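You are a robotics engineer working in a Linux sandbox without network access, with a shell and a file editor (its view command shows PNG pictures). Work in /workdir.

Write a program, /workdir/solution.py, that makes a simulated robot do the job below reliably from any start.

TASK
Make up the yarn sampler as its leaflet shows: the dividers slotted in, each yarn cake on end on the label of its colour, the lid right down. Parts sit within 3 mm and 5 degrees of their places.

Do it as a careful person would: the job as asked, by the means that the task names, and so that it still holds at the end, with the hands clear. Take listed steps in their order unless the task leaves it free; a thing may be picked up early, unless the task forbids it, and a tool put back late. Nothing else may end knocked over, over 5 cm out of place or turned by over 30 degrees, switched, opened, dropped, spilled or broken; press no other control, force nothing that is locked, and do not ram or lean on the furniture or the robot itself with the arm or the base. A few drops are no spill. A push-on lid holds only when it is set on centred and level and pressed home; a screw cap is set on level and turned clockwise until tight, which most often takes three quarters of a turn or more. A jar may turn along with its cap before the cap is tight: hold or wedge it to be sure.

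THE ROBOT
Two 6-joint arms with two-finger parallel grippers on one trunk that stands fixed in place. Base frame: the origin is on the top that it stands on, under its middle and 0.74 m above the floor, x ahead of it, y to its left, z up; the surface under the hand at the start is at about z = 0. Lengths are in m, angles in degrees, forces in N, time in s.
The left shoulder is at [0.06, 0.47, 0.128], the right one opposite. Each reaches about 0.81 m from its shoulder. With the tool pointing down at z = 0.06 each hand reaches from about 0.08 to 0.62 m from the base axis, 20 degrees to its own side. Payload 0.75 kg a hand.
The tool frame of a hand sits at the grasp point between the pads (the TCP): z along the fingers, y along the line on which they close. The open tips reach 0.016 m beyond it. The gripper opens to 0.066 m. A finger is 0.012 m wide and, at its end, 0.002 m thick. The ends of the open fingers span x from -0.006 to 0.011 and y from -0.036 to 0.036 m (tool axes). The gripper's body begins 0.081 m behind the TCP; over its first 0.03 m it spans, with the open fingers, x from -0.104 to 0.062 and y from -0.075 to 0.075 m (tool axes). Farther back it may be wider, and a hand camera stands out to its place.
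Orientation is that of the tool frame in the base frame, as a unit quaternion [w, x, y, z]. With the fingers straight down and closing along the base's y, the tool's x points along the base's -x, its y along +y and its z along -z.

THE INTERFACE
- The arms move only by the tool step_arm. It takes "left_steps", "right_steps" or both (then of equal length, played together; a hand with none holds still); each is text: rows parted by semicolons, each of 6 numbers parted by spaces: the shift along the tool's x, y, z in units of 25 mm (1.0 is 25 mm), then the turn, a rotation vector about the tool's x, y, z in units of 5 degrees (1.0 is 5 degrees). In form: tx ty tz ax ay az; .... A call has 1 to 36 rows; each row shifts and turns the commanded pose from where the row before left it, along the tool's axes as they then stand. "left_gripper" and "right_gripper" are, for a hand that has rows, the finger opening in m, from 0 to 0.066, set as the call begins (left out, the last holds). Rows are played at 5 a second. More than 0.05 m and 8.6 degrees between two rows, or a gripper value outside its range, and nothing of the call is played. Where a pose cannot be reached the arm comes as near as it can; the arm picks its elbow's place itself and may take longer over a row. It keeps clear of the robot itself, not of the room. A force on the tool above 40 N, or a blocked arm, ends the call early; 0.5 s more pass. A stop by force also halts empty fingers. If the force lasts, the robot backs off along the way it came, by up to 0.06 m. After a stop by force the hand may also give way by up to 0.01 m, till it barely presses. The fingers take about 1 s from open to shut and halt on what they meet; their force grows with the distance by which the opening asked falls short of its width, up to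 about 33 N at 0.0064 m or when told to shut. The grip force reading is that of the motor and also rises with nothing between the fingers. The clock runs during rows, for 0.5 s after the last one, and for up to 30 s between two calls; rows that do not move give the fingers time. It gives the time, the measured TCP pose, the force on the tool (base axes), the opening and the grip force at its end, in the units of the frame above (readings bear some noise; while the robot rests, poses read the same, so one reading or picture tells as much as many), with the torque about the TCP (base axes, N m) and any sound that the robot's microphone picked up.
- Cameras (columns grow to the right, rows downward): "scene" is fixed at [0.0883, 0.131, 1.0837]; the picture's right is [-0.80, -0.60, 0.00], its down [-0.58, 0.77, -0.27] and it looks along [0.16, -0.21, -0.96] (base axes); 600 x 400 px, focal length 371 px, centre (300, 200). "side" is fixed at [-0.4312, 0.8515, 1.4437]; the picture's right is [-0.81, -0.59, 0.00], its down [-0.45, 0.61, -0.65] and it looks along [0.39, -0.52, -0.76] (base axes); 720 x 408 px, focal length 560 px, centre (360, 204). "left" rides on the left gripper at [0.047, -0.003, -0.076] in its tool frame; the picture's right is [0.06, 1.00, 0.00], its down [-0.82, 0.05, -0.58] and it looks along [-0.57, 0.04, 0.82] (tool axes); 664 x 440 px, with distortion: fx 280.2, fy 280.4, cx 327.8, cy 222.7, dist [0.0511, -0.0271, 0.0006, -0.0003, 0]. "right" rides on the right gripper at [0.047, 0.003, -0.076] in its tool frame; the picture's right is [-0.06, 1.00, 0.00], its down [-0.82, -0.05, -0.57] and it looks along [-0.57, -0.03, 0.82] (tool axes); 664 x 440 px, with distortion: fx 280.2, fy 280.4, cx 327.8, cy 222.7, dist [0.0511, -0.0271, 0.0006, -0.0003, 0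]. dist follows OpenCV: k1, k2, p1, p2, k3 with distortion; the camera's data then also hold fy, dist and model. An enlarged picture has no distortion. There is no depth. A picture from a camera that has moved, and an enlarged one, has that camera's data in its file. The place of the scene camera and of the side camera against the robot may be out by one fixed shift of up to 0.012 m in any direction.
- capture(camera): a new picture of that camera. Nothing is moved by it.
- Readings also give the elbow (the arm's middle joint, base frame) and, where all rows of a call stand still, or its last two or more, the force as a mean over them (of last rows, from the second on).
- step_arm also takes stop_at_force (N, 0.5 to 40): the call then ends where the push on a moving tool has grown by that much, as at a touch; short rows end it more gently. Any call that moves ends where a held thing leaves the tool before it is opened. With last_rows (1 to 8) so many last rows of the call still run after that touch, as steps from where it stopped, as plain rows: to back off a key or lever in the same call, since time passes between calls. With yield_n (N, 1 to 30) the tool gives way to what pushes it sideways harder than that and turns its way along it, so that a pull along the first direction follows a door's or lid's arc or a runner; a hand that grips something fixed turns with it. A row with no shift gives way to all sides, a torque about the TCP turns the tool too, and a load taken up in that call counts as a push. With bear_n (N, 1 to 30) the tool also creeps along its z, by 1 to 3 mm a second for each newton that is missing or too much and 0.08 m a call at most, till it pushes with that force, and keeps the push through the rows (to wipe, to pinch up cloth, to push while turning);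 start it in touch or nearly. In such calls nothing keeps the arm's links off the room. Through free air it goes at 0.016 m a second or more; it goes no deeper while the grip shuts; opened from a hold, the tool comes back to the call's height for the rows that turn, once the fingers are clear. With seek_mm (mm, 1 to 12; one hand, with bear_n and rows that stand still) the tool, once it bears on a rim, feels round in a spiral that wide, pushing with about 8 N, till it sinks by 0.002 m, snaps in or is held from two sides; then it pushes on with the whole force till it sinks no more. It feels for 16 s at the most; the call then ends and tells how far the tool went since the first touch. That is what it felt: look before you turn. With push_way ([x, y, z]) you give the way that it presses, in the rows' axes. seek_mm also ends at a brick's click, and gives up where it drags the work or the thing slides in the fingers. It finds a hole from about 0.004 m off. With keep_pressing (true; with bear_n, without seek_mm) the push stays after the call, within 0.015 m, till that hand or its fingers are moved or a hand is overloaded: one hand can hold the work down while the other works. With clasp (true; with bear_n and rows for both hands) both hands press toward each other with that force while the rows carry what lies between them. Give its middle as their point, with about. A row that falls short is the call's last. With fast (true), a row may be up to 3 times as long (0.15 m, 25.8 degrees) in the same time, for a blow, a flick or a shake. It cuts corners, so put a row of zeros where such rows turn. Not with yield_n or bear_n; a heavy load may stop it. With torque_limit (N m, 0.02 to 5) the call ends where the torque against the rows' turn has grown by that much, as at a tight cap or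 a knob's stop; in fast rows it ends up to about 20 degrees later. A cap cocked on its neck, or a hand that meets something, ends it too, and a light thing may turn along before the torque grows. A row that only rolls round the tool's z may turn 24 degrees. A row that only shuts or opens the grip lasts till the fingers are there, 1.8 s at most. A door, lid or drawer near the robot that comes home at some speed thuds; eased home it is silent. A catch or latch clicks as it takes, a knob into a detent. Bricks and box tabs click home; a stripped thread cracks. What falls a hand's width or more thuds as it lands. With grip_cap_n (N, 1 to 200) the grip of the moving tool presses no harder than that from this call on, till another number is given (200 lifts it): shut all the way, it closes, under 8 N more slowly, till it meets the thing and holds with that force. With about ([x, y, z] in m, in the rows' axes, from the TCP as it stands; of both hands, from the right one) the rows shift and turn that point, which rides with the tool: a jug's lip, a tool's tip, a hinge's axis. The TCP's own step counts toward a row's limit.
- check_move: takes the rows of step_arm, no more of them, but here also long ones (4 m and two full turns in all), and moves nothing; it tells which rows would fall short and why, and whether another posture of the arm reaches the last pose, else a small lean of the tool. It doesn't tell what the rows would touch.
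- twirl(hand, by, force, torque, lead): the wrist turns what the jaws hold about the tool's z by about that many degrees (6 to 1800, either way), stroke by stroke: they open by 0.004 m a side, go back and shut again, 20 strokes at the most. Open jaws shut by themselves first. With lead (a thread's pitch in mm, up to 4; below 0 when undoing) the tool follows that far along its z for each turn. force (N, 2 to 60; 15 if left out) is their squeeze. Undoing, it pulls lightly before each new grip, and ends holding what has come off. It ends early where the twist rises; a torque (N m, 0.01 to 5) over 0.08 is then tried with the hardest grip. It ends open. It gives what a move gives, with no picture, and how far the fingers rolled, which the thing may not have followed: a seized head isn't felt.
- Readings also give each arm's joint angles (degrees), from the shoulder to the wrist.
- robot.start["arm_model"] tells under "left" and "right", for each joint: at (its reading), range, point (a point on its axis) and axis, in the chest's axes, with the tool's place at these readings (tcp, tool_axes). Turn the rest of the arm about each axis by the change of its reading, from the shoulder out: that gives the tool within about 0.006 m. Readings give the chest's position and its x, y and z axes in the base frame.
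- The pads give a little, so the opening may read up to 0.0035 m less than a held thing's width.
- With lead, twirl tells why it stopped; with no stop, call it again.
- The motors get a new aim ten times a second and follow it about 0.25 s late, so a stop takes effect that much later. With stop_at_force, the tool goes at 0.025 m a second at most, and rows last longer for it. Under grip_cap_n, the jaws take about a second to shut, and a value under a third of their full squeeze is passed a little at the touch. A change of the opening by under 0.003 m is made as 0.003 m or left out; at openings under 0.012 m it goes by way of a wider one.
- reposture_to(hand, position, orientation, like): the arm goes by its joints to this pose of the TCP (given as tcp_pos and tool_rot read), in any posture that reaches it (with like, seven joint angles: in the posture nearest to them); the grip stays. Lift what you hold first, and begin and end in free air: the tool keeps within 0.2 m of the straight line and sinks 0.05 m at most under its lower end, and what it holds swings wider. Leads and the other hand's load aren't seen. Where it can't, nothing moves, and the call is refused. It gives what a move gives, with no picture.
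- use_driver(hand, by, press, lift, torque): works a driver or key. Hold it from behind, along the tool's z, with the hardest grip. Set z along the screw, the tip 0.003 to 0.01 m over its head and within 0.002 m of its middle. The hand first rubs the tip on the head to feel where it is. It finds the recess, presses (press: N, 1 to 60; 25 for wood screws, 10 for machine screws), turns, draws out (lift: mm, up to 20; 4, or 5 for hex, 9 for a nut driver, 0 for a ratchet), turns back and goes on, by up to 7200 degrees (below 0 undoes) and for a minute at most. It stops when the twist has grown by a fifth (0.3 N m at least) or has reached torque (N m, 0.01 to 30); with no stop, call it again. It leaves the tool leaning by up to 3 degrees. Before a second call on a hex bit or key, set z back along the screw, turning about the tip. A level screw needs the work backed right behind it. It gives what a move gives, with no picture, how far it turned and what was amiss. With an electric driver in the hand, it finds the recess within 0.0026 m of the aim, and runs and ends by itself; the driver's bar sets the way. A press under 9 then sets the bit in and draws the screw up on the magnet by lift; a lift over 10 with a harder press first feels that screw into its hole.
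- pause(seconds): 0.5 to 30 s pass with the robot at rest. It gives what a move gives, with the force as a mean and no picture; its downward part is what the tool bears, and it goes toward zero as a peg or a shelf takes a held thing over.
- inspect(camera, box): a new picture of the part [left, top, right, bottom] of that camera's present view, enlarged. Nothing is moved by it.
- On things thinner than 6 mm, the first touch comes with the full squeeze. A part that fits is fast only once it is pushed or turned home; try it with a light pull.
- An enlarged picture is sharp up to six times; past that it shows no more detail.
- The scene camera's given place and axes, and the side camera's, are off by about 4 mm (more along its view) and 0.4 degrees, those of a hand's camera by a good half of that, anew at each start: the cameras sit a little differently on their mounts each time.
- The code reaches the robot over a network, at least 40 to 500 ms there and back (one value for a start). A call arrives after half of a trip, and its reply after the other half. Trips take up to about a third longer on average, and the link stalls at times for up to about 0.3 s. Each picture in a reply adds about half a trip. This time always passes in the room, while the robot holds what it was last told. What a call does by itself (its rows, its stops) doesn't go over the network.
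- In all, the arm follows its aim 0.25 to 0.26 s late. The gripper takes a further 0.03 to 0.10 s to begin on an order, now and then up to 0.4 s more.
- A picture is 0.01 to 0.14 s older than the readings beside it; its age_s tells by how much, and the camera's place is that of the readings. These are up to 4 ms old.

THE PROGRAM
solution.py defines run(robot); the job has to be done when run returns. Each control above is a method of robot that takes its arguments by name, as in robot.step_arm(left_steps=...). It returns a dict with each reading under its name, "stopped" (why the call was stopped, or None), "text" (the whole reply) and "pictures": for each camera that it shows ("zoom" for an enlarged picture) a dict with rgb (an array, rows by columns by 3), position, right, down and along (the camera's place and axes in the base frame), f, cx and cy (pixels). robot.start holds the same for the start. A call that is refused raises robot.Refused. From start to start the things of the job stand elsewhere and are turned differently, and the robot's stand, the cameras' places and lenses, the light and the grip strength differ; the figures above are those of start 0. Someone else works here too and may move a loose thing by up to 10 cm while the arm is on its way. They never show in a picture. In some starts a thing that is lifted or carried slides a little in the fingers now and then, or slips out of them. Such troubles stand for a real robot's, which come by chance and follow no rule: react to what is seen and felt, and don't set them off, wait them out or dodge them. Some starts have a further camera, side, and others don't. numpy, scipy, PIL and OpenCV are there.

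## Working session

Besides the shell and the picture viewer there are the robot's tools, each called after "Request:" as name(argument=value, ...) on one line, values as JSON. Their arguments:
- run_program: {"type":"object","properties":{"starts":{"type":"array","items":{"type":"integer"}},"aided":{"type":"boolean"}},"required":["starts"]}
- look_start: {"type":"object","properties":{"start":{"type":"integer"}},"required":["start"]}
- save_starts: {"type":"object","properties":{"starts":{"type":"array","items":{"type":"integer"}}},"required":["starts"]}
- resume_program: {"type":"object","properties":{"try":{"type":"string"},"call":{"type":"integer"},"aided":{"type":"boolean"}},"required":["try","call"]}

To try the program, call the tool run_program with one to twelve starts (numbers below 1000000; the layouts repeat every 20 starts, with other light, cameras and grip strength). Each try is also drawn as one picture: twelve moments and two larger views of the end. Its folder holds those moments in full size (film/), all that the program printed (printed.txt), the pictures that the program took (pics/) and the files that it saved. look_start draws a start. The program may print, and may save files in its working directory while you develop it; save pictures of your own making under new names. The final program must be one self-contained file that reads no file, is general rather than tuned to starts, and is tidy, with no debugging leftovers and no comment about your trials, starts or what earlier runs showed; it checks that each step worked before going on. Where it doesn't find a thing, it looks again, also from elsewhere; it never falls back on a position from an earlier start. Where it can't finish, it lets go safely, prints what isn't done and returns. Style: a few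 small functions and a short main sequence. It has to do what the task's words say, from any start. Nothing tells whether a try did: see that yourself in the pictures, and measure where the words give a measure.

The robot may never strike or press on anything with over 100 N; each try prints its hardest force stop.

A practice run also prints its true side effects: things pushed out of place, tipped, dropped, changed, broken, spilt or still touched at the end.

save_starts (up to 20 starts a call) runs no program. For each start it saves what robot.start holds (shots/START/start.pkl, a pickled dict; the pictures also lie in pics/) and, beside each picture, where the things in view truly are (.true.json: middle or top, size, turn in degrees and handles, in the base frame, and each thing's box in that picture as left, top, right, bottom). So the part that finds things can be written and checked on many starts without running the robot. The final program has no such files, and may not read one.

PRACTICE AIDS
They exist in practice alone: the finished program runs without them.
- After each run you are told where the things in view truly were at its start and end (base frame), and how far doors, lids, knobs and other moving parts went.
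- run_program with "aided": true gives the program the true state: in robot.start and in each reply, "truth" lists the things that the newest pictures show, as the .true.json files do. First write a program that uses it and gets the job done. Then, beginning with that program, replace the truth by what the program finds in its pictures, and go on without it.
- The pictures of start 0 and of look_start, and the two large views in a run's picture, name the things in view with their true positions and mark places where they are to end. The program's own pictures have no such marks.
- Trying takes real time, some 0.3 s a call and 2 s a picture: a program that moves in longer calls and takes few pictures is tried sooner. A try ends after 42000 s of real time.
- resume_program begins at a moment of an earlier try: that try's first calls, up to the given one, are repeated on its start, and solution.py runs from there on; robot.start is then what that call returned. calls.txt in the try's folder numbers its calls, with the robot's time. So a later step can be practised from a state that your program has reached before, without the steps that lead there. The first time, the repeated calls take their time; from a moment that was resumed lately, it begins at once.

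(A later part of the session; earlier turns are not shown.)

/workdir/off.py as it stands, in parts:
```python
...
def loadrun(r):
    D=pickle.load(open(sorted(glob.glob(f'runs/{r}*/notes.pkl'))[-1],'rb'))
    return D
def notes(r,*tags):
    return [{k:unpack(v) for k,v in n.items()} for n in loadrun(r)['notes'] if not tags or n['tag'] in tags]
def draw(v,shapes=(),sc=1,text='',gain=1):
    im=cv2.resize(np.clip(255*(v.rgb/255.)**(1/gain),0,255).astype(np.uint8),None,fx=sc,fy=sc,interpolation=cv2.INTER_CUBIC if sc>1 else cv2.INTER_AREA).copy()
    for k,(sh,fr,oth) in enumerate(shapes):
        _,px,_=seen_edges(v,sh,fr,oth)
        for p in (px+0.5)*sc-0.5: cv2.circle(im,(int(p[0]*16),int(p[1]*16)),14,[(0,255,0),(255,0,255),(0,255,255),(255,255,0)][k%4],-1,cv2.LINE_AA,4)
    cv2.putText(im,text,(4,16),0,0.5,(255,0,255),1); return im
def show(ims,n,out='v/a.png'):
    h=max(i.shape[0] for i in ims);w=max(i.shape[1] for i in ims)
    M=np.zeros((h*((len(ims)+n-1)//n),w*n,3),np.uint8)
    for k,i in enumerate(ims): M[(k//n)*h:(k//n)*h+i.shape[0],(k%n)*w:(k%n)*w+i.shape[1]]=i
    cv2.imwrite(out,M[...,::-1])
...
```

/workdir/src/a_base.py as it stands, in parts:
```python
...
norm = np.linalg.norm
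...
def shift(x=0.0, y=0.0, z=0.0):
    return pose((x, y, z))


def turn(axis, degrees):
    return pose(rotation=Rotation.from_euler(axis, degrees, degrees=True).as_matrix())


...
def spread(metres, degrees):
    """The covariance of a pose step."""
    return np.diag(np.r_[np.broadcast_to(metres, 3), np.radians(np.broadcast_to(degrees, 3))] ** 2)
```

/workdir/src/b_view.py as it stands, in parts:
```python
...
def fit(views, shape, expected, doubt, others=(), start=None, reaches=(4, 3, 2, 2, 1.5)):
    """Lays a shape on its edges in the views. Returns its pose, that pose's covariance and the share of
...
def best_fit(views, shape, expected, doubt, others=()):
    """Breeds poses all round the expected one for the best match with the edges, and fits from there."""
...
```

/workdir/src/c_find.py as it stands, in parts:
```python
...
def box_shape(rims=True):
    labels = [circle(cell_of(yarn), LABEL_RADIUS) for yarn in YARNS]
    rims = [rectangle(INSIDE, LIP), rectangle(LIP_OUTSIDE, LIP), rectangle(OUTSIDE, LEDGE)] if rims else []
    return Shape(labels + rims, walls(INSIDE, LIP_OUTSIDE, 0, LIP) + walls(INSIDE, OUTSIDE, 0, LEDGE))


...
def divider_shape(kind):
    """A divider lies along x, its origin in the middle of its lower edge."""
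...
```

```bash
cd /workdir && cat src/f_divider.py src/g_cake.py
```

```text
# ---------------------------------------------------------------- dividers

DIVIDER_GRASP = np.array([0, 0, 0.023])


def slots(kind):
    if kind == "pale":
        return [shift(side * PITCH[0] / 2, 0, FLOOR) @ turn("z", 90) for side in (1, -1)]
    return [shift(0, side * PITCH[1] / 2, FLOOR) for side in (1, -1)]


def facing_out(arm, place):
    """The same place of a divider, with its x pointing away from the arm."""
    return place @ turn("z", 180 * (abs(wrap(heading(place[:3, 0]) - arm.outward(place[:3, 3]))) > 90))


def find_divider(views, kind, middle, half, yaws, least, taken=()):
    """A divider that stands on edge in the area, outside of the taken places; else None."""
    places = search(views, divider_marks(kind), middle, half, yaws)
    places = [place for place in places if not any(covers(other, place[:3, 3]) for other in taken)]
    doubt = spread((0.004, 0.004, 0.001), (0.3, 0.3, 1))
    fits = [best_fit(views, divider_shape(kind), place, doubt) for place in places[:4]]
    print("    dividers", kind, [(fmt(f[0]), round(f[2], 2)) for f in fits])  #dev
    place, _, share = max(fits, key=lambda result: result[2], default=(None, None, 0))
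    return place if share > least else None


def fetch_divider(bench, kind):
    """Takes a divider from its holder. Returns the arm, the divider's pose in its tool's frame and its slot."""
    views = bench.survey()
    taken = [place for place in (np.eye(4), find_lid(views)) if place is not None]
    place = find_divider(views, kind, (0, 0), AREA, np.arange(-90, 90, 2), 0.7, taken)
    if place is None:
        raise Setback("no %s divider stands on the board" % kind)
    slot = min(bench.free[kind], key=lambda slot: norm(slot[:2, 3] - place[:2, 3]))
    for arm in bench.nearest(place[:3, 3]):
        ends = [facing_out(arm, end) for end in (place, slot)]
        lean = least_lean(arm, [(carry(end, DIVIDER_GRASP), heading(end[:3, 0])) for end in ends], spare=6)
        if lean:
            break
    else:
        raise Setback("the %s divider is out of reach" % kind)
    hold, place = grasp(DIVIDER_GRASP, 0, lean), ends[0]
    arm.travel(shift(z=0.05) @ place @ hold)
    view = arm.picture()
    before = place  #dev
    place, _, share = best_fit([view], divider_shape(kind), place, spread((0.0005, 0.003, 0.0007), (0.3, 0.2, 0.6)))
    note("pick", view=view, place=place, kind=kind)  #dev
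    print("  by hand %.2f" % share, fmt(inv(before) @ place))  #dev
    if share < 0.3:
        raise Setback("the %s divider is no longer where it was" % kind)
    arm.grip(0.03)
    arm.settle(place @ hold, 0.0012)
    arm.seize("the %s divider" % kind, 0.001, 0.007)
    held = np.diag([1, 0, 1, 1]) @ (inv(arm.tool) @ place)[:, 3]
    held = pose(held[:3], inv(hold)[:3, :3])
    print("  picked", kind, arm.side, "lean", lean, "width", arm.width, fmt(hold @ held))  #dev
    arm.move(shift(z=0.03) @ arm.tool, pace=0.008)
    return arm, held, slot


def see_divider(bench, arm, kind, expected):
    """Measures a divider at the box with both hands' cameras."""
    shape, helper, tool = divider_shape(kind), bench.other(arm), arm.tool
    views, solids = [hand.picture() for hand in (arm, helper)], shape.at(expected).solids
    for hand, view in zip((arm, helper), views):
        hand.locate(view, bench.box, solids)
    expected = arm.tool @ inv(tool) @ expected
    views[1] = helper.picture(views[1].frame_round(carry(expected @ np.diag([1.1, 1, 1, 1]), shape.edges[:, :3])))
    for scale in (1, 2.5):
        along = 0.0008 if expected[2, 3] < LEDGE else 0.004 * scale
        doubt = spread((along, 0.001, 0.004 * scale), (0.6, 2.5 * scale, 0.6))
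        place, _, share = best_fit(views, shape, expected, doubt, bench.box.solids)
        print("    seen %.2f" % share, "vs expected", fmt(inv(expected) @ place))  #dev
        note("see", views=views, place=place, kind=kind, expected=expected, solids=bench.box.solids)  #dev
        if share > 0.6:
            return place
    raise Setback("the %s divider is not where it should be" % kind)


class HeldDivider:
    """A divider in a hand on its way into a slot, whose x points away from the arm."""

    def __init__(self, bench, arm, kind, held, slot):
        self.bench, self.arm, self.kind, self.held, self.slot = bench, arm, kind, held, slot
        self.length = DIVIDER_LENGTH[kind]

    def tool_for(self, near, far, gap=0.0):
        """The tool pose that has the near and the far foot at these heights, the near one a gap from its place."""
        foot = self.slot @ shift(gap - self.length / 2, 0, near - FLOOR)
        return foot @ turn("y", np.degrees((near - far) / self.length)) @ shift(self.length / 2) @ inv(self.held)

    def look(self):
        """For the near and the far foot: how far off it is along and across the slot, and its height."""
        place = see_divider(self.bench, self.arm, self.kind, self.arm.tool @ self.held)
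        self.held, ends = inv(self.arm.tool) @ place, np.outer((-0.5, 0.5), (self.length, 0, 0))
        print("  feet", (carry(inv(self.slot) @ place, ends) - ends).ravel() * 1e3, self.arm.reply[self.arm.side + "_contact_force"])  #dev
        return np.transpose(carry(inv(self.slot) @ place, ends) - ends + (0, 0, FLOOR))

    def hover(self):
        for _ in range(4):
            self.arm.settle(self.tool_for(LIP + 0.005, LIP + 0.017, 0.0025), 0.001)
            along, across, height = self.look()
            if abs(along[0] - 0.0025) < 0.0013 and np.abs(across).max() < 0.002 and height.min() > LIP:
                break

    def pass_lip(self):
        """Sets the near end against the wall and swings the far end down inside the lip. Tells if it went."""
        level = RIB_TOP + 0.001
        self.arm.move(self.tool_for(level, level + 0.012, 0.0025), pace=0.003)
        for push in (4, 6, 8):
            if self.arm.tool[2, 3] > self.tool_for(level, level + 0.012)[2, 3] + 0.0025:
                self.arm.move(self.tool_for(level, level + 0.012, 0.002), pace=0.003, force=NO_FORCE)
            to_wall = -push * self.slot[:3, 0]
            self.arm.move(self.tool_for(level, level + 0.012, -0.0005), pace=0.003, force=to_wall)
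            along, across, height = self.look()
            if height[0] > LIP - 0.0008 or abs(across[0]) > 0.005:
                return False
            if along[0] < 0.0007:
                self.arm.move(self.tool_for(level - 0.001, level - 0.004, -0.0005), pace=0.003, force=to_wall)
                return True
            self.arm.move(self.tool_for(level + 0.001, level + 0.012, 0.002), pace=0.003, force=NO_FORCE)
        return False

    def pass_ribs(self):
        """Steers each foot over the gap between its ribs and lowers it, until both are in. Tells if they are."""
        for _ in range(7):
            _, across, height = self.look()
            inside = (np.abs(across) < 0.0013) & (height < RIB_TOP - 0.002)
            if inside.all() or height.max() > LIP - 0.0008:
                return inside.all()
            aside = np.abs(across) > 0.0013
            self.arm.move(self.tool_for(*np.where(aside, RIB_TOP + 0.001, height)), pace=0.002, force=NO_FORCE)
            self.arm.move(self.tool_for(RIB_TOP - 0.005, RIB_TOP - 0.005), pace=0.003, force=NO_FORCE)
        return False

    def press_home(self):
        self.arm.move(self.tool_for(FLOOR + 0.008, FLOOR + 0.008), pace=0.003, force=NO_FORCE)
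        for push in (5, 10, 15):
            self.arm.move(self.tool_for(FLOOR, FLOOR), pace=0.003, force=(0, 0, -push))
            if self.look()[2].max() < FLOOR + 0.0012:
                break
        self.arm.move(self.arm.tool, force=NO_FORCE)

    def slot_in(self):
        for _ in range(8):
            self.hover()
            if self.pass_lip() and self.pass_ribs():
                return self.press_home()
            self.arm.move(self.arm.tool, force=NO_FORCE)
            self.arm.move(shift(z=0.015) @ self.arm.tool, pace=0.004)
        raise Setback("the %s divider does not go in" % self.kind)


def is_seated(slot, place):
    return np.all(np.abs(to_step(inv(slot) @ place)) < (0.01, 0.002, 0.0015, 0.07, 0.012, 0.02))


def put_divider(bench, kind):
    arm, held, chosen = fetch_divider(bench, kind)
    slot, helper = facing_out(arm, chosen), bench.other(arm)
    divider = HeldDivider(bench, arm, kind, held, slot)
    over = divider.tool_for(LIP + 0.022, LIP + 0.034)
    raised = shift(z=over[2, 3] - arm.tool[2, 3]) @ arm.tool
    arm.move(raised, over)
    x, y = (-0.19, 0.15) if kind == "pale" else (-0.08, 0.22)
    helper.travel(helper.peering((x, helper.sign * y, 0.18)))
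    divider.slot_in()
    arm.let_go(0.014)
    place = see_divider(bench, arm, kind, slot)
    print("  released", fmt(inv(slot) @ place))  #dev
    if not is_seated(slot, place):
        raise Setback("the %s divider is not right down" % kind)
    bench.box += divider_shape(kind).at(slot)
    bench.free[kind] = [other for other in bench.free[kind] if other is not chosen]


# ---------------------------------------------------------------- cakes

CAKE_GRASP = np.array([0, 0, 0.033])
CAKE_GRIP = 14
# The hand's heading that puts the fingers in a cell's corners, and an opening that fits there.
CORNER_YAW = 42
CELL_OPENING = 0.055


def cake_shape():
    half = np.array([0.96 * CAKE_RADIUS, 0.4 * CAKE_RADIUS, CAKE_HEIGHT / 2])
    return Shape(solids=[(turn("z", yaw) @ shift(z=half[2]), half) for yaw in range(0, 180, 45)])


def seat_of(yarn):
    return np.r_[cell_of(yarn)[:2], CAKE_SEAT]


def standing_cakes(views):
    """The foot of each cake that stands on end, by its yarn."""
    cakes = {}
    for foot in find_cakes(views, (0, 0), AREA).values():
        cakes.update(find_cakes(views, foot, (0.008, 0.008), ground_under(foot)))
    return cakes


def room_for_fingers(foot, yaw, obstacles):
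    """How far the open fingers stay from the obstacles, as far as it matters."""
    fingers = carry(shift(*foot) @ turn("z", yaw), [(0, 0.038, 0), (0, -0.038, 0)])
    return min([0.015] + [norm((finger - point)[:2]) - radius for finger in fingers for point, radius in obstacles])


def plan_cake(bench, foot, cell, obstacles):
    """The arm and the lean for a cake, and the hand's heading where it stands and at its cell."""
    for arm in bench.nearest(foot):
        corner, out = -arm.sign * CORNER_YAW, arm.outward(foot)
        yaws = [corner] if covers(np.eye(4), foot) else out + np.arange(-90, 91, 10)
        for yaw in sorted(yaws, key=lambda yaw: abs(yaw - out) * 5e-5 - room_for_fingers(foot, yaw, obstacles)):
            lean = least_lean(arm, [(foot + CAKE_GRASP, yaw), (cell + CAKE_GRASP, corner)])
            if lean:
                return arm, lean, yaw, corner
    raise Setback("a cake is out of reach")


def see_cake(bench, arm, yarn, foot):
    """Where the hand's camera sees the foot of a cake that is near the given one and at its height."""
    view = arm.picture()
    if covers(np.eye(4), foot):
        arm.locate(view, bench.box, cake_shape().at(shift(*foot)).solids)
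    seen = find_cakes([view], foot, (0.015, 0.015), foot[2]).get(yarn)
    note("cake", view=view, foot=foot, seen=seen, yarn=yarn, tool=arm.tool)  #dev
    print("    cake", yarn, foot * 1e3, None if seen is None else (seen - foot) * 1e3)  #dev
    if seen is None:
        raise Setback("the %s cake is not where it should be" % yarn)
    return seen


def fetch_cake(bench, arm, yarn, foot, hold):
    """Grips a cake. Returns its foot in the tool's frame."""
    arm.travel(shift(*foot) @ shift(z=0.045) @ hold)
    foot = see_cake(bench, arm, yarn, foot)
    arm.grip(CELL_OPENING if covers(np.eye(4), foot) else OPEN)
    arm.settle(shift(*foot) @ hold, 0.0015)
    arm.seize("the %s cake" % yarn, 0.038, 0.054, CAKE_GRIP)
    return carry(inv(arm.tool), see_cake(bench, arm, yarn, foot))


def lower_cake(bench, arm, yarn, held, hold):
    """Sets a held cake down in the middle of its cell."""
    seat = seat_of(yarn)

    def tool_for(height):
        return shift(*seat) @ shift(z=height) @ pose(rotation=hold[:3, :3]) @ shift(*-held)

    if norm(carry(arm.tool, held) - seat) > 0.012:
        arm.travel(tool_for(CAKE_HEIGHT + 0.016))
        held = carry(inv(arm.tool), see_cake(bench, arm, yarn, carry(arm.tool, held)))
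        arm.settle(tool_for(DIVIDER_HEIGHT + 0.005), 0.0012)
    for _ in range(3):
        arm.settle(tool_for(0.002), 0.0007)
        foot = see_cake(bench, arm, yarn, carry(arm.tool, held))
        print("  down", (foot - seat) * 1e3)  #dev
        # A large offset here is a cake that has tipped in the fingers; it rights itself when let go.
        if not 0.001 < norm((foot - seat)[:2]) < 0.004:
            break
        held = carry(inv(arm.tool), foot)
    arm.let_go(CELL_OPENING)


def put_cake(bench, yarn):
    """Brings a cake to its cell, and takes it again as long as it stands off its label."""
    seat = seat_of(yarn)
    for tolerance in (0.0018, 0.0018, 0.002, 0.0022, 0.0024):
        views = bench.survey()
        cakes = standing_cakes(views)
        note("survey", views=views, cakes=dict(cakes))  #dev
        if yarn not in cakes:
            raise Setback("the %s cake does not stand anywhere in view" % yarn)
        foot = cakes.pop(yarn)
        print("  scene", yarn, (foot - seat) * 1e3)  #dev
        if norm(foot - seat) < tolerance:
            bench.box += cake_shape().at(shift(*seat))
            return
        obstacles = [(other, CAKE_RADIUS) for other in cakes.values()]
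        obstacles += [(point, 0.002) for point in rectangle(OUTSIDE, 0)[:, :3]]
        arm, lean, yaw, corner = plan_cake(bench, foot, seat, obstacles)
        print("  plan", arm.side, lean, "%.0f" % yaw)  #dev
        held = fetch_cake(bench, arm, yarn, foot, grasp(CAKE_GRASP, yaw, lean))
        lower_cake(bench, arm, yarn, held, grasp(CAKE_GRASP, corner, lean))
    raise Setback("the %s cake stands off its label" % yarn)


def check_cakes(bench):
    """Sets right any cake that has been shifted since it was put in."""
    cakes = standing_cakes(bench.survey())
    for yarn in YARNS:
        if yarn not in cakes or norm(cakes[yarn] - seat_of(yarn)) > 0.0024:
            put_cake(bench, yarn)
```

```bash
cd /workdir && cat src/h_lid.py src/i_main.py src/dev.py src/x10.py mk.sh ck.sh off.py sub.py
```

```text
# ---------------------------------------------------------------- lid

KNOB_GRASP = np.array([0, 0, 0.0505])
LID_CRUISE = 0.085


def find_lid(views):
    """The lid's pose, where it lies loose or on the box; else None."""
    loose = spread((0.004, 0.004, 0.001), (0.4, 0.4, 1.5))
    guesses = [(place @ turn("z", yaw), loose) for yaw in (0, 90)
               for place in search(views, lid_marks(), (0, 0), AREA, np.arange(-90, 90, 2))[:2]]
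    guesses.append((shift(z=LEDGE + 0.003), spread(0.003, 2)))
    fits = [best_fit(views, lid_shape(), place, doubt) for place, doubt in guesses]
    print("    lid", [(fmt(f[0]), round(float(f[2]), 2)) for f in fits if f[2] > 0.55])  #dev
    place, _, share = max(fits, key=lambda result: result[2])
    return place if share > 0.82 else None


def plan_lid(bench, place):
    """The arm for the lid, the lid's pose taken the handier way round, and the tool's pose on it."""
    plans = []
    for arm, flip, swing in itertools.product(bench.nearest(place[:3, 3]), (0, 180), (0, 20, -20)):
        start, yaw = place @ turn("z", flip), arm.outward((0, 0)) + swing
        twist = abs(wrap(heading(start[:3, 0]) + yaw - arm.outward(place[:3, 3])))
        spots = [(carry(start, KNOB_GRASP), heading(start[:3, 0]) + yaw), (KNOB_GRASP + (0, 0, LID_CRUISE), yaw)]
        lean = twist < 110 and least_lean(arm, spots)
        if lean:
            plans.append((lean + twist / 10 + 100 * (arm.sign * place[1, 3] < 0), arm, start, grasp(KNOB_GRASP, yaw, lean)))
    if not plans:
        raise Setback("the lid is out of reach")
    return min(plans, key=lambda plan: plan[0])[1:]


def fetch_lid(bench, place):
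    """Takes the lid by its knob. Returns the arm and the lid's pose in its tool's frame."""
    arm, place, hold = plan_lid(bench, place)
    print("  plan", arm.side, fmt(place), fmt(hold))  #dev
    arm.travel(shift(z=0.05) @ place @ hold)
    view = arm.picture()
    seen, _, share = best_fit([view], lid_shape(), place, spread((0.003, 0.003, 0.001), (0.4, 0.4, 1)))
    note("lidpick", view=view, place=place, seen=seen)  #dev
    print("  lid by hand %.2f" % share, fmt(inv(place) @ seen))  #dev
    if share < 0.6:
        raise Setback("the lid is no longer where it was")
    arm.settle(seen @ hold, 0.001)
    arm.seize("the lid's knob", 0.018, 0.027)
    return arm, inv(arm.tool) @ seen


def see_lid(bench, arm, expected):
    """Measures the lid at the box with both hands' cameras and the scene camera."""
    shape, helper, tool = lid_shape(), bench.other(arm), arm.tool
    views, solids = [hand.picture() for hand in (arm, helper)], shape.at(expected).solids
    helper.locate(views[1], bench.box, solids)
    expected = arm.tool @ inv(tool) @ expected
    views[1] = helper.picture(views[1].frame_round(carry(expected @ np.diag([1.1, 1.1, 1, 1]), shape.edges[:, :3])))
    views.append(bench.overhead((0, 0), (0.125, 0.125)))
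    for scale in (1, 2.5):
        place, _, share = best_fit(views, shape, expected, spread(0.002 * scale, 1.2 * scale), bench.box.solids)
        print("  lid seen %.2f" % share, fmt(place), "vs expected", fmt(inv(expected) @ place), arm.reply[arm.side + "_contact_force"])  #dev
        note("lid", views=views, place=place, expected=expected, solids=bench.box.solids)  #dev
        if share > 0.6:
            return place
    raise Setback("the lid is not where it should be")


def corner_offsets(place, height):
    """How far the lid's lower corners are from being square over the box at that height."""
    return carry(place, corners(OUTSIDE, 0)) - corners(OUTSIDE, height)


def put_lid(bench):
    place = find_lid(bench.survey())
    if place is None:
        raise Setback("the lid is not in view")
    arm, held = fetch_lid(bench, place)
    helper = bench.other(arm)
    arm.move(shift(z=LID_CRUISE - place[2, 3]) @ arm.tool, pace=0.012)
    helper.travel(helper.peering((-0.12, helper.sign * 0.26, 0.18)))
    helper.locate(helper.picture(), bench.box)
    arm.move(shift(z=LID_CRUISE) @ inv(held), pace=0.018)
    for height in (0.065, *[LIP + 0.005] * 4):
        arm.settle(shift(z=height) @ inv(held), 0.0007)
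        place = see_lid(bench, arm, arm.tool @ held)
        held = inv(arm.tool) @ place
        if np.abs(corner_offsets(place, LIP + 0.005) * (1, 1, 0.5)).max() < 0.0012:
            break
    for push in (2, 8, 20):
        arm.move(shift(z=LEDGE) @ inv(held), pace=0.002, force=(0, 0, -push))
        print("  push", push)  #dev
        place = see_lid(bench, arm, arm.tool @ held)
        held = inv(arm.tool) @ place
    arm.move(arm.tool, force=NO_FORCE)
    arm.let_go(OPEN)
    offsets = corner_offsets(see_lid(bench, arm, place), LEDGE)
    if offsets[:, 2].max() > 0.0015 or np.abs(offsets[:, :2]).max() > 0.0025:
        raise Setback("the lid is not right down")
    views = bench.survey()  #dev
    note("end", views=views)  #dev
    print("  end", {k: ((v - seat_of(k))[:2] * 1e3).round(1).tolist() for k, v in standing_cakes(views).items()}, find_lid(views) is None)  #dev


# ---------------------------------------------------------------- the job

def set_up(bench):
    for arm in bench.arms:
        arm.unfold()
    bench.find_box()
    for arm in bench.arms:
        bench.calibrate(arm)


def back_off(bench):
    """Sets down what a hand still holds where it was taken from, and clears the bench."""
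    for arm in bench.arms:
        if arm.taken_from is not None and arm.width > 0.001:
            arm.travel(shift(z=0.015) @ arm.taken_from)
            arm.settle(shift(z=0.015) @ arm.taken_from)
            arm.move(arm.taken_from, pace=0.003, force=NO_FORCE)
        if arm.width < OPEN - 0.003:
            arm.let_go(arm.width + 0.006)
        arm.park()
        arm.unfold()


def attempt(bench, step):
    """Tries a step up to four times. Tells whether it worked."""
    for action in (step, back_off) * 4:
        try:
            action(bench)
            if action is step:
                return True
        except (Setback, bench.robot.Refused) as setback:
            print("Setback:", setback)
            note("setback", views=[arm.picture() for arm in bench.arms] + [bench.overhead((0, 0), AREA)])  #dev
    return False


def main(robot):
    bench = Bench(robot)
    steps = [("finding the box", set_up)]
    steps += [("a %s divider" % kind, functools.partial(put_divider, kind=kind)) for kind in ["pale"] * 2 + ["dark"] * 2]
    steps += [("the %s cake" % yarn, functools.partial(put_cake, yarn=yarn)) for yarn in YARNS]
    steps += [("the check of the cakes", check_cakes), ("the lid", put_lid)]
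    for index, (name, step) in enumerate(steps):
        print("==", name, robot.calls)  #dev
        checkpoint(bench, str(index)) if index else None  #dev
        if not attempt(bench, step):
            print("Not done:", ", ".join(name for name, _ in steps[index:]))
            return
    bench.clear()
    print("The sampler is made up.")


# ---- development harness
import pickle, time, zlib
np.set_printoptions(suppress=True, precision=2, linewidth=200)
def fmt(T): return np.r_[T[:3,3]*1e3, np.degrees(to_step(T)[3:])]
NOTES=[]
def note(tag, **data):
    for k,v in data.items():
        if isinstance(v,View): data[k]=pack(v)
        if isinstance(v,list) and v and isinstance(v[0],View): data[k]=[pack(x) for x in v]
    NOTES.append(dict(tag=tag, call=SPY.calls if SPY else 0, truth=SPY.truth if SPY else None, **data))
def pack(v):
    d={k:x for k,x in v.__dict__.items() if k in ('given','pose','focal','centre','lens','size')}; d['png']=cv2.imencode('.png',v.rgb)[1] if hasattr(v,'rgb') else None; d['_view']=1
    return d
SPY=None
class Spy:
    def __init__(s, robot):
        global SPY
        s._r=robot; s.start=robot.start; s.Refused=robot.Refused; s.calls=0; s.truth=robot.start.get('truth'); s.log=[]; SPY=s
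    def __getattr__(s, name):
        def call(**kw):
            r=getattr(s._r,name)(**kw); s.calls+=1
            if r.get('truth'): s.truth=r['truth']
            s.log.append((name,kw,{k:v for k,v in r.items() if k not in('pictures','text','truth')}))
            if r.get('stopped'): print('   !! stopped', s.calls, r['stopped'])
            if 'sound' in r.get('text',''): print('   !! sound', s.calls, [l for l in r['text'].split('\n') if 'sound' in l])
            return r
        return call
def dev_run(body, robot):
    spy=Spy(robot)
    import io,contextlib,traceback
    out=io.StringIO()
    try:
        with contextlib.redirect_stdout(out): body(spy)
    except Exception:
        out.write(traceback.format_exc()+'!! CRASH\n'); print(traceback.format_exc()[-500:])
    finally:
        open('log.txt','w').write(out.getvalue())
        print('\n'.join([l[:110] for l in out.getvalue().split('\n') if l.startswith(('Setback','Not done','The sampler','   !!'))][-12:]))
        pickle.dump(dict(notes=NOTES, log=spy.log, start={k:v for k,v in robot.start.items() if k!='pictures'}), open('notes.pkl','wb'))
def checkpoint(bench, name):
    d=dict(arms=[{k:v for k,v in a.__dict__.items() if k not in('robot','reply')} for a in bench.arms], box=(bench.box.edges,bench.box.solids), free=bench.free,
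           scene=pack(bench.scene), extra={k:v for k,v in bench.__dict__.items() if k not in ('arms','box','free','scene','robot')})
    d['scene']['png']=None
    pickle.dump(d,open('ck_%s.pkl'%name,'wb')); print('CHECKPOINT',name,'call',SPY.calls)
def restore(robot, blob):
    import base64
    d=pickle.loads(zlib.decompress(base64.b64decode(blob)))
    b=Bench.__new__(Bench); b.robot=robot; b.arms=[]
    for a in d['arms']:
        arm=Arm.__new__(Arm); arm.__dict__.update(a); arm.robot=robot; arm.reply=robot.start; b.arms.append(arm)
    b.box=Shape([d['box'][0]],d['box'][1]); b.free=d['free']; b.scene=View.__new__(View); b.scene.__dict__.update(d['scene']); b.__dict__.update(d['extra'])
    return b
def run(robot): dev_run(main,robot)
#!/bin/bash
cd /workdir; cat src/[a-i]_*.py src/dev.py src/$1.py > solution.py; python -m pyflakes solution.py 2>/dev/null; python -c "import ast;ast.parse(open('solution.py').read())"
#!/bin/bash
# ck.sh RUNDIR name xN : build with an embedded checkpoint
cd /workdir; ./mk.sh $3
python - <<P
import zlib,base64
b=base64.b64encode(zlib.compress(open('runs/$1/ck_$2.pkl','rb').read())).decode()
open('solution.py','a').write('\nBLOB=%r\n'%b)
P
# offline helpers
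import glob,sys
exec(''.join(open(f).read() for f in sorted(glob.glob('src/[a-i]_*.py'))))
exec(open('src/dev.py').read())
def unpack(d):
    if isinstance(d,list): return [unpack(x) for x in d]
    if not (isinstance(d,dict) and d.get('_view')): return d
    v=View.__new__(View); v.__dict__.update(d); v.rgb=cv2.imdecode(d['png'],1); v.image=cv2.GaussianBlur(v.rgb.astype(np.float32),(0,0),0.7); return v
def loadrun(r):
    D=pickle.load(open(sorted(glob.glob(f'runs/{r}*/notes.pkl'))[-1],'rb'))
    return D
def notes(r,*tags):
    return [{k:unpack(v) for k,v in n.items()} for n in loadrun(r)['notes'] if not tags or n['tag'] in tags]
def draw(v,shapes=(),sc=1,text='',gain=1):
    im=cv2.resize(np.clip(255*(v.rgb/255.)**(1/gain),0,255).astype(np.uint8),None,fx=sc,fy=sc,interpolation=cv2.INTER_CUBIC if sc>1 else cv2.INTER_AREA).copy()
    for k,(sh,fr,oth) in enumerate(shapes):
        _,px,_=seen_edges(v,sh,fr,oth)
        for p in (px+0.5)*sc-0.5: cv2.circle(im,(int(p[0]*16),int(p[1]*16)),14,[(0,255,0),(255,0,255),(0,255,255),(255,255,0)][k%4],-1,cv2.LINE_AA,4)
    cv2.putText(im,text,(4,16),0,0.5,(255,0,255),1); return im
def show(ims,n,out='v/a.png'):
    h=max(i.shape[0] for i in ims);w=max(i.shape[1] for i in ims)
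    M=np.zeros((h*((len(ims)+n-1)//n),w*n,3),np.uint8)
    for k,i in enumerate(ims): M[(k//n)*h:(k//n)*h+i.shape[0],(k%n)*w:(k%n)*w+i.shape[1]]=i
    cv2.imwrite(out,M[...,::-1])
def plot(series,w=260,h=200,yr=None,text=''):
    im=np.full((h,w,3),255,np.uint8); X=np.concatenate([s[0] for s in series]);Y=np.concatenate([s[1] for s in series]); y0,y1=yr or (Y.min(),Y.max())
    f=lambda x,y:(int(8+(x-X.min())/(np.ptp(X)+1e-9)*(w-16)),int(h-8-(y-y0)/(y1-y0+1e-9)*(h-16)))
    for y in np.arange(np.ceil(y0*2)/2,y1,0.5): cv2.line(im,f(X.min(),y),f(X.max(),y),(200,200,200)); cv2.putText(im,'%.1f'%y,f(X.min(),y),0,0.3,(0,0,0))
    for k,(x,y) in enumerate(series): cv2.polylines(im,[np.array([f(a,b) for a,b in zip(x,y)])],False,[(200,0,0),(0,0,200),(0,150,0)][k%3],1,cv2.LINE_AA)
    cv2.putText(im,text,(40,12),0,0.4,(0,0,0)); return im
def sub(f,*pairs):
    s=open(f).read()
    for a,b in pairs:
        assert a in s,(f,a)
        s=s.replace(a,b)
    open(f,'w').write(s)
```

```bash
cd /workdir && ls runs | tail -14; for s in 107 194 215; do echo "=== $s"; grep -n -B14 -A6 -m1 "Setback" runs/021_start$s/log.txt | cut -c1-220; done; ls runs/021_start107 runs/021_start107/film
```

```text
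020_start8
020_start9
021_start107
021_start128
021_start149
021_start171
021_start194
021_start215
021_start220
021_start241
021_start262
021_start283
021_start304
021_start339
=== 107
143-    locate left 0.57 [-0.16 -0.41  0.29 -0.04 -0.01 -0.04]
144-    locate right 0.74 [-0.04 -0.05 -0.01  0.01  0.    0.  ]
145-    seen 0.73 vs expected [-0.14  0.03 -0.07  0.47  0.09  0.07]
146-  feet [-0.46  0.22  0.39 -0.46  0.26  0.21] [0.9, -5.3, 11.4]
147-    locate left 0.71 [-0.04  0.38  0.05  0.03  0.04  0.02]
148-    locate right 0.77 [-0.08  0.06  0.1   0.02  0.    0.  ]
149-    seen 0.68 vs expected [-0.37 -0.33  0.05  0.23 -0.11 -0.09]
150-  released [-0.46 -0.05  0.26  0.18 -0.04 -0.06]
151-== the red cake 234
152-CHECKPOINT 5 call 234
153-    survey box 0.91 [-0.03 -0.06  0.   -0.   -0.   -0.  ]
154-  scene red [ -61.4 -403.    -5.1]
155-  plan right 12 18
156-    cake red [  -1.4 -339.     0. ] None
157:Setback: the red cake is not where it should be
158-   !! stopped 247 stopped (right hand): the arm was blocked (upper arm on something outside); the commanded pose is now the measured one
159-Setback: row 3 steps farther than a row can; nothing moved
160-Setback: row 3 steps farther than a row can; nothing moved
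161-Setback: row 3 steps farther than a row can; nothing moved
162-Setback: row 3 steps farther than a row can; nothing moved
163-Setback: row 3 steps farther than a row can; nothing moved
=== 194
145-    locate right 0.53 [-0.04 -0.13  0.34 -0.02  0.04 -0.01]
146-    locate left 0.84 [-0.06  0.24  0.02  0.    0.02 -0.  ]
147-    seen 0.76 vs expected [-0.31 -0.17  0.79 -0.33  0.06  0.09]
148-  feet [-0.6  -0.28  0.3  -0.6  -0.36  0.05] [1.4, 2.5, 9.9]
149-    locate right 0.81 [ 0.11 -0.02  0.11 -0.01  0.    0.02]
150-    locate left 0.83 [ 0.03  0.01 -0.17  0.01  0.02 -0.02]
151-    seen 0.78 vs expected [-0.96 -0.38  0.1  -0.59  0.15 -0.05]
152-  released [-0.64 -0.41  0.13 -0.57  0.09 -0.03]
153-== the red cake 240
154-CHECKPOINT 5 call 240
155-    survey box 0.88 [-0.   -0.1   0.   -0.   -0.    0.05]
156-  scene red [ -61.  -401.6   -5.1]
157-  plan right 12 17
158-    cake red [  -1.  -337.6    0. ] None
159:Setback: the red cake is not where it should be
160-   !! stopped 253 stopped (right hand): the arm was blocked (upper arm on something outside); the commanded pose is now the measured one
161-Setback: row 3 steps farther than a row can; nothing moved
162-Setback: row 3 steps farther than a row can; nothing moved
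163-Setback: row 3 steps farther than a row can; nothing moved
164-Setback: row 3 steps farther than a row can; nothing moved
165-Setback: row 3 steps farther than a row can; nothing moved
=== 215
80-== a dark divider 140
81-CHECKPOINT 3 call 140
82-    survey box 0.82 [-0.35  1.23 -0.    0.   -0.    0.06]
83-    lid [(array([  0.86, 264.52,  -0.28,  -0.05,   0.06,  -0.06]), 1.0), (array([ -4.93, 258.62,  -0.42,   0.48,   0.55,  89.9 ]), 0.67), (array([-9.22,  8.72,  8.76,  1.34,  1.33,  0.2 ]), 0.68)]
84-    dividers dark [(array([ 141.04, -112.83,   -0.27,    0.14,   -0.05,  -90.  ]), np.float64(0.83)), (array([141.27, 111.53,   0.03,   0.04,  -0.05, -90.07]), np.float64(0.95)), (array([140.98, -35.41,   0.11,   0.05
85-  by hand 0.65 [-0.   -0.32 -0.01  0.1  -0.   -0.17]
86-  gripped the dark divider left 0.0032 28.0
87-  picked dark left lean 20 width 0.0032 [-1.16  0.    0.58  0.    0.    0.  ]
88-    first share 0.52
89-    locate left 0.77 [ 1.27  0.89 -0.6   0.11  0.09  0.04]
90-    first share 0.33
91-    locate right 0.69 [ 3.06  2.01  4.    0.53 -0.18 -0.24]
92-    seen 0.59 vs expected [0.23 0.14 0.52 0.55 0.24 0.32]
93-    seen 0.53 vs expected [0.19 0.11 0.38 0.3  0.08 0.14]
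94:Setback: the dark divider is not where it should be
95-   !! stopped 184 stopped (right hand): the arm was blocked (upper arm on something outside); the commanded pose is now the measured one
96-Setback: row 3 steps farther than a row can; nothing moved
97-Setback: row 3 steps farther than a row can; nothing moved
98-Setback: row 3 steps farther than a row can; nothing moved
99-Setback: row 3 steps farther than a row can; nothing moved
100-Setback: row 3 steps farther than a row can; nothing moved
runs/021_start107:
calls.txt
ck_1.pkl
ck_2.pkl
ck_3.pkl
ck_4.pkl
ck_5.pkl
film
film.png
log.txt
notes.pkl
pics
printed.txt
solution.py

runs/021_start107/film:
00_0s.png
01_22s.png
02_49s.png
03_71s.png
04_95s.png
05_125s.png
06_171s.png
07_219s.png
08_273s.png
09_333s.png
10_420s.png
11_494s.png
```

```bash
cd /workdir && cat > t31.py <<'E'
from off import *
D=loadrun('021_start107')
L=D['log']
for i in [0,1]+list(range(241,len(L))):
    n,kw,r=L[i]
    if n in('inspect','capture'): continue
    print(i+1,n,{k:(v if not isinstance(v,str) else len(v.split(';'))) for k,v in kw.items()},r.get('time_s'),r.get('stopped'))
    print('   R',r['right_joint angles'],r['right_tcp_pos'],r['right_elbow'],' L',r['left_joint angles'])
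E
python t31.py; sed -n 244,250p runs/021_start107/calls.txt | cut -c1-400
```

```text
1 reposture_to {'hand': 1, 'position': [0.37, 0.47, 0.26], 'like': [0.010034284022031988, -9.118514642953873, 0.0, 94.13042452611485, -0.0013937488563950874, 95.0346374098212, -0.03405935134874321], 'orientation': [6.123233995736766e-17, 0.0, 1.0, 0.0]} 1.1 None
   R [36.2, -9.2, 0.0, 77.7, 0.0, 112.6, 36.0] [0.2907, -0.301, 0.3442] [0.0689, -0.4641, 0.4338]  L [-0.3, -8.0, 0.0, 95.2, 0.1, 94.9, -0.3]
2 reposture_to {'hand': 1, 'position': [0.37, -0.47, 0.26], 'like': [-0.02388355005493757, -9.117949667083362, 0.0, 94.1307387061873, -0.0030276755952564354, 95.03611777507317, -0.07103567744444952], 'orientation': [6.123233995736766e-17, 0.0, 1.0, 0.0]} 2.7 None
   R [0.1, -9.0, 0.0, 94.3, 0.1, 95.2, 0.0] [0.3696, -0.4693, 0.2584] [0.0719, -0.4702, 0.4341]  L [-0.2, -8.0, 0.0, 95.1, 0.1, 95.0, -0.3]
245 reposture_to {'hand': 1, 'position': [0.033046535369686214, 0.5168550755667536, 0.24791619625882488], 'like': [0.9453996217608, -9.195666336579439, 0.0, 94.49527062500528, -2.8845091863669325, 96.09192820878619, -0.8464806615126251], 'orientation': [0.00012023226458965513, 0.0016077706137668578, 0.9999986930854633, -0.0001201882744663744]} 479.5 None
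   R [19.0, -16.0, 0.0, 133.4, -1.5, 48.9, -1.0] [0.3337, -0.3796, 0.1008] [0.036, -0.4781, 0.4329]  L [-119.0, -58.3, 0.0, 126.5, -0.1, 111.7, -119.3]
246 step_arm {'right_steps': 18} 483.9 None
   R [0.4, -8.8, 0.0, 95.0, -1.6, 92.8, -1.8] [0.3759, -0.4731, 0.2539] [0.073, -0.4699, 0.4341]  L [-119.4, -58.4, 0.0, 126.7, -0.1, 111.8, -119.8]
247 reposture_to {'hand': 1, 'position': [0.04199723996177834, -0.4270726675235102, 0.2465537432882385], 'like': [0.6333568457913639, -8.801510592799309, 0.0, 94.34900874288451, -1.6296690786995207, 92.98683796528125, -1.4178372352020798], 'orientation': [-0.0001263889103812124, -0.001728938135181508, 0.9999984358279275, 0.00035091375923960733]} 486.2 stopped (right hand): the arm was blocked (upper arm on something outside); the commanded pose is now the measured one
   R [56.2, -33.7, 0.0, 111.2, -0.6, 103.0, 57.7] [0.1585, -0.3265, 0.2757] [-0.0049, -0.5672, 0.411]  L [-119.4, -58.4, 0.0, 126.7, -0.1, 111.8, -119.8]
244 476.1 s inspect
245 479.5 s reposture_to
246 483.9 s step_arm
247 486.2 s reposture_to
248 486.7 s capture
249 487.0 s capture
250 487.3 s inspect
```

```bash
cd /workdir && sed -n 55,94p runs/021_start215/log.txt | cut -c1-200; cat > t32.py <<'E'
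from off import *
N=notes('021_start215','see')
n=N[-1]
ims=[]
for v in n['views']:
    ims.append(draw(v,[(divider_shape(n['kind']),n['place'],n['solids']),(box_shape(),np.eye(4),n['solids'])],1.5,gain=1.3))
show(ims,2)
E
python t32.py
```

```text
    locate left 0.81 [ 0.69 -0.51  0.84 -0.08 -0.07 -0.03]
    locate right 0.80 [ 0.42 -0.66  0.32 -0.04 -0.14  0.02]
    seen 0.79 vs expected [-0.9   0.29  0.97  0.35  0.38  0.22]
  feet [ 2.96  0.22 35.61  2.63  0.71 46.77] [-6.2, 10.2, -1.4]
    locate left 0.81 [ 0.05 -1.2   0.13 -0.05 -0.02 -0.01]
    first share 0.64
    locate right 0.79 [ 0.66 -1.38 -0.22 -0.06 -0.04 -0.08]
    seen 0.75 vs expected [-0.05  0.11 -0.33  0.13 -0.09 -0.33]
  feet [-0.19  3.88 23.63 -0.66  3.53 36.9 ] [7.0, -14.1, -1.2]
    locate left 0.80 [-0.03 -0.32 -0.29  0.02  0.02  0.  ]
    locate right 0.74 [-0.04 -0.11  0.21  0.01 -0.04  0.03]
    seen 0.73 vs expected [ 0.12  0.1   0.24  0.31 -0.46 -0.79]
  feet [-0.42  3.75 23.77 -0.44  1.37 23.05] [-4.4, 1.3, 0.3]
    locate left 0.80 [-0.18  0.36 -0.12  0.04  0.02  0.01]
    locate right 0.77 [-0.31  0.42  0.41  0.03 -0.04  0.06]
    seen 0.78 vs expected [ 0.03  0.07 -0.52 -0.05 -1.58  0.49]
  feet [ 0.12 -0.08 13.09  0.04  0.43 18.61] [-0.9, 1.9, 0.4]
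    locate left 0.82 [ 0.69 -0.06  0.26 -0.04 -0.05  0.02]
    locate right 0.78 [ 0.27 -0.47  0.09 -0.01 -0.03 -0.04]
    seen 0.72 vs expected [ 0.28 -0.17  0.93 -0.26  0.13  0.39]
  feet [-0.3  -0.51  0.7  -0.31 -0.32  0.08] [-0.5, 1.0, 7.9]
    locate left 0.82 [-0.48 -0.19 -0.31  0.02  0.03 -0.08]
    locate right 0.80 [-0.06 -0.1   0.13  0.01 -0.02  0.  ]
    seen 0.82 vs expected [-1.09  1.04  0.38  0.75  0.18  0.23]
  released [-0.22 -0.14  0.45  0.66  0.2   0.1 ]
== a dark divider 140
CHECKPOINT 3 call 140
    survey box 0.82 [-0.35  1.23 -0.    0.   -0.    0.06]
    lid [(array([  0.86, 264.52,  -0.28,  -0.05,   0.06,  -0.06]), 1.0), (array([ -4.93, 258.62,  -0.42,   0.48,   0.55,  89.9 ]), 0.67), (array([-9.22,  8.72,  8.76,  1.34,  1.33,  0.2 ]), 0.68)]
    dividers dark [(array([ 141.04, -112.83,   -0.27,    0.14,   -0.05,  -90.  ]), np.float64(0.83)), (array([141.27, 111.53,   0.03,   0.04,  -0.05, -90.07]), np.float64(0.95)), (array([140.98, -35.4
  by hand 0.65 [-0.   -0.32 -0.01  0.1  -0.   -0.17]
  gripped the dark divider left 0.0032 28.0
  picked dark left lean 20 width 0.0032 [-1.16  0.    0.58  0.    0.    0.  ]
    first share 0.52
    locate left 0.77 [ 1.27  0.89 -0.6   0.11  0.09  0.04]
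    first share 0.33
    locate right 0.69 [ 3.06  2.01  4.    0.53 -0.18 -0.24]
    seen 0.59 vs expected [0.23 0.14 0.52 0.55 0.24 0.32]
    seen 0.53 vs expected [0.19 0.11 0.38 0.3  0.08 0.14]
Setback: the dark divider is not where it should be
```

View /workdir/v/a.png

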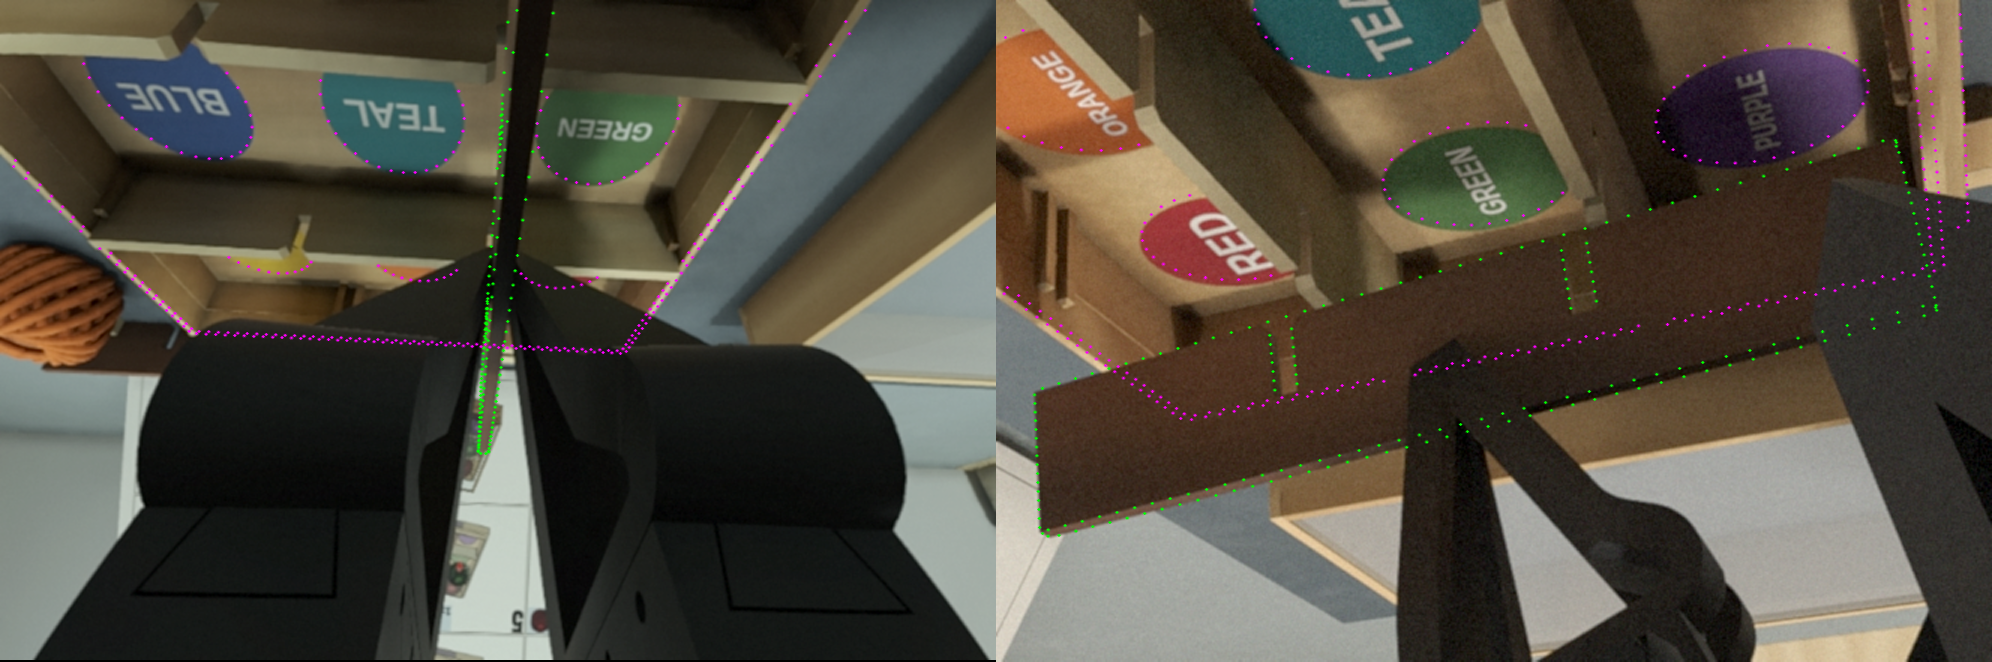

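```bash
cd /workdir && cat > t33.py <<'E'
import glob,re,numpy as np
for kind in('pale','dark'):
    S=[]
    for f in sorted(glob.glob('runs/0[12]*/log.txt')):
        cur=None
        for l in open(f):
            if l.startswith('== a '): cur=l.split()[2]
            m=re.match(r'    seen (\S+)',l)
            if m and cur==kind: S.append((float(m.group(1)),f[5:-8]))
    S.sort(); print(kind,len(S),np.percentile([s[0] for s in S],[1,5,25,50,90]),S[:10])
S=[]
for f in sorted(glob.glob('runs/0[12]*/log.txt')):
    for l in open(f):
        m=re.match(r'    locate \S+ (\S+)',l)
        if m: S.append((float(m.group(1)),f[5:-8]))
print(len(S),np.percentile([s[0] for s in S],[1,5,25,50,90]), np.mean([s[0]<=0.55 for s in S]))
E
python t33.py; cat > t34.py <<'E'
from off import *
rng=np.random.default_rng(0)
for r in ['021_start215','021_start107','021_start194','021_start128']:
    N=notes(r,'see')
    for n in N[::5]+N[-1:]:
        sh=divider_shape(n['kind']); out=[]
        for k in range(3):
            e=n['place']@shift(rng.choice([-1,1])*0.02*rng.random(),0,rng.choice([-1,1])*0.025)@turn('y',rng.normal()*8)
            p,_,s=best_fit(n['views'],sh,e,spread((0.004,0.001,0.004),(0.6,2.5,0.6)),n['solids'])
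            out.append((round(float(s),2),round(norm(p[:3,3]-n['place'][:3,3])*1e3)))
        print(r,n['kind'],round(fit(n['views'],sh,n['place'],spread(0.001,0.5),n['solids'],reaches=(1.5,))[2],2),out)
E
python t34.py
```

```text
pale 323 [0.6922 0.72   0.78   0.83   0.89  ] [(0.66, '021_start262'), (0.68, '020_start12'), (0.69, '020_start13'), (0.69, '021_start262'), (0.7, '020_start13'), (0.7, '020_start13'), (0.7, '020_start7'), (0.7, '021_start262'), (0.71, '020_start7'), (0.71, '020_start9')]
dark 327 [0.6452 0.68   0.74   0.78   0.85  ] [(0.53, '021_start215'), (0.59, '021_start215'), (0.61, '021_start220'), (0.64, '020_start10'), (0.66, '020_start16'), (0.66, '021_start283'), (0.67, '020_start14'), (0.67, '020_start16'), (0.67, '020_start17'), (0.67, '020_start18')]
2323 [0.49 0.55 0.68 0.78 0.9 ] 0.05337925096857512
021_start215 pale 0.74 [(0.44, 16), (0.42, 39), (0.41, 35)]
021_start215 pale 0.74 [(0.38, 36), (0.27, 16), (0.38, 25)]
021_start215 pale 0.72 [(0.34, 34), (0.33, 37), (0.25, 22)]
021_start215 dark 0.53 [(0.35, 17), (0.34, 18), (0.32, 18)]
021_start107 pale 0.75 [(0.33, 39), (0.22, 24), (0.36, 11)]
021_start107 pale 0.71 [(0.45, 19), (0.36, 23), (0.39, 23)]
021_start107 pale 0.82 [(0.39, 32), (0.28, 35), (0.2, 23)]
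021_start107 dark 0.76 [(0.4, 33), (0.31, 38), (0.42, 33)]
021_start107 dark 0.78 [(0.16, 32), (0.23, 31), (0.23, 20)]
021_start107 dark 0.68 [(0.3, 22), (0.33, 31), (0.29, 27)]
021_start194 pale 0.79 [(0.36, 37), (0.39, 21), (0.32, 26)]
021_start194 pale 0.72 [(0.32, 28), (0.37, 35), (0.46, 32)]
021_start194 pale 0.81 [(0.49, 32), (0.31, 35), (0.48, 20)]
021_start194 dark 0.74 [(0.28, 28), (0.32, 26), (0.31, 30)]
021_start194 dark 0.89 [(0.53, 34), (0.38, 30), (0.44, 31)]
021_start194 dark 0.78 [(0.37, 23), (0.33, 21), (0.52, 32)]
021_start128 pale 0.87 [(0.41, 39), (0.31, 22), (0.46, 38)]
021_start128 pale 0.84 [(0.38, 34), (0.5, 32), (0.39, 33)]
021_start128 pale 0.91 [(0.45, 37), (0.36, 27), (0.51, 41)]
021_start128 dark 0.86 [(0.34, 29), (0.45, 36), (0.27, 25)]
021_start128 dark 0.8 [(0.43, 36), (0.4, 32), (0.44, 19)]
021_start128 dark 0.73 [(0.31, 21), (0.33, 25), (0.32, 36)]
021_start128 dark 0.82 [(0.57, 32), (0.45, 24), (0.43, 32)]
```

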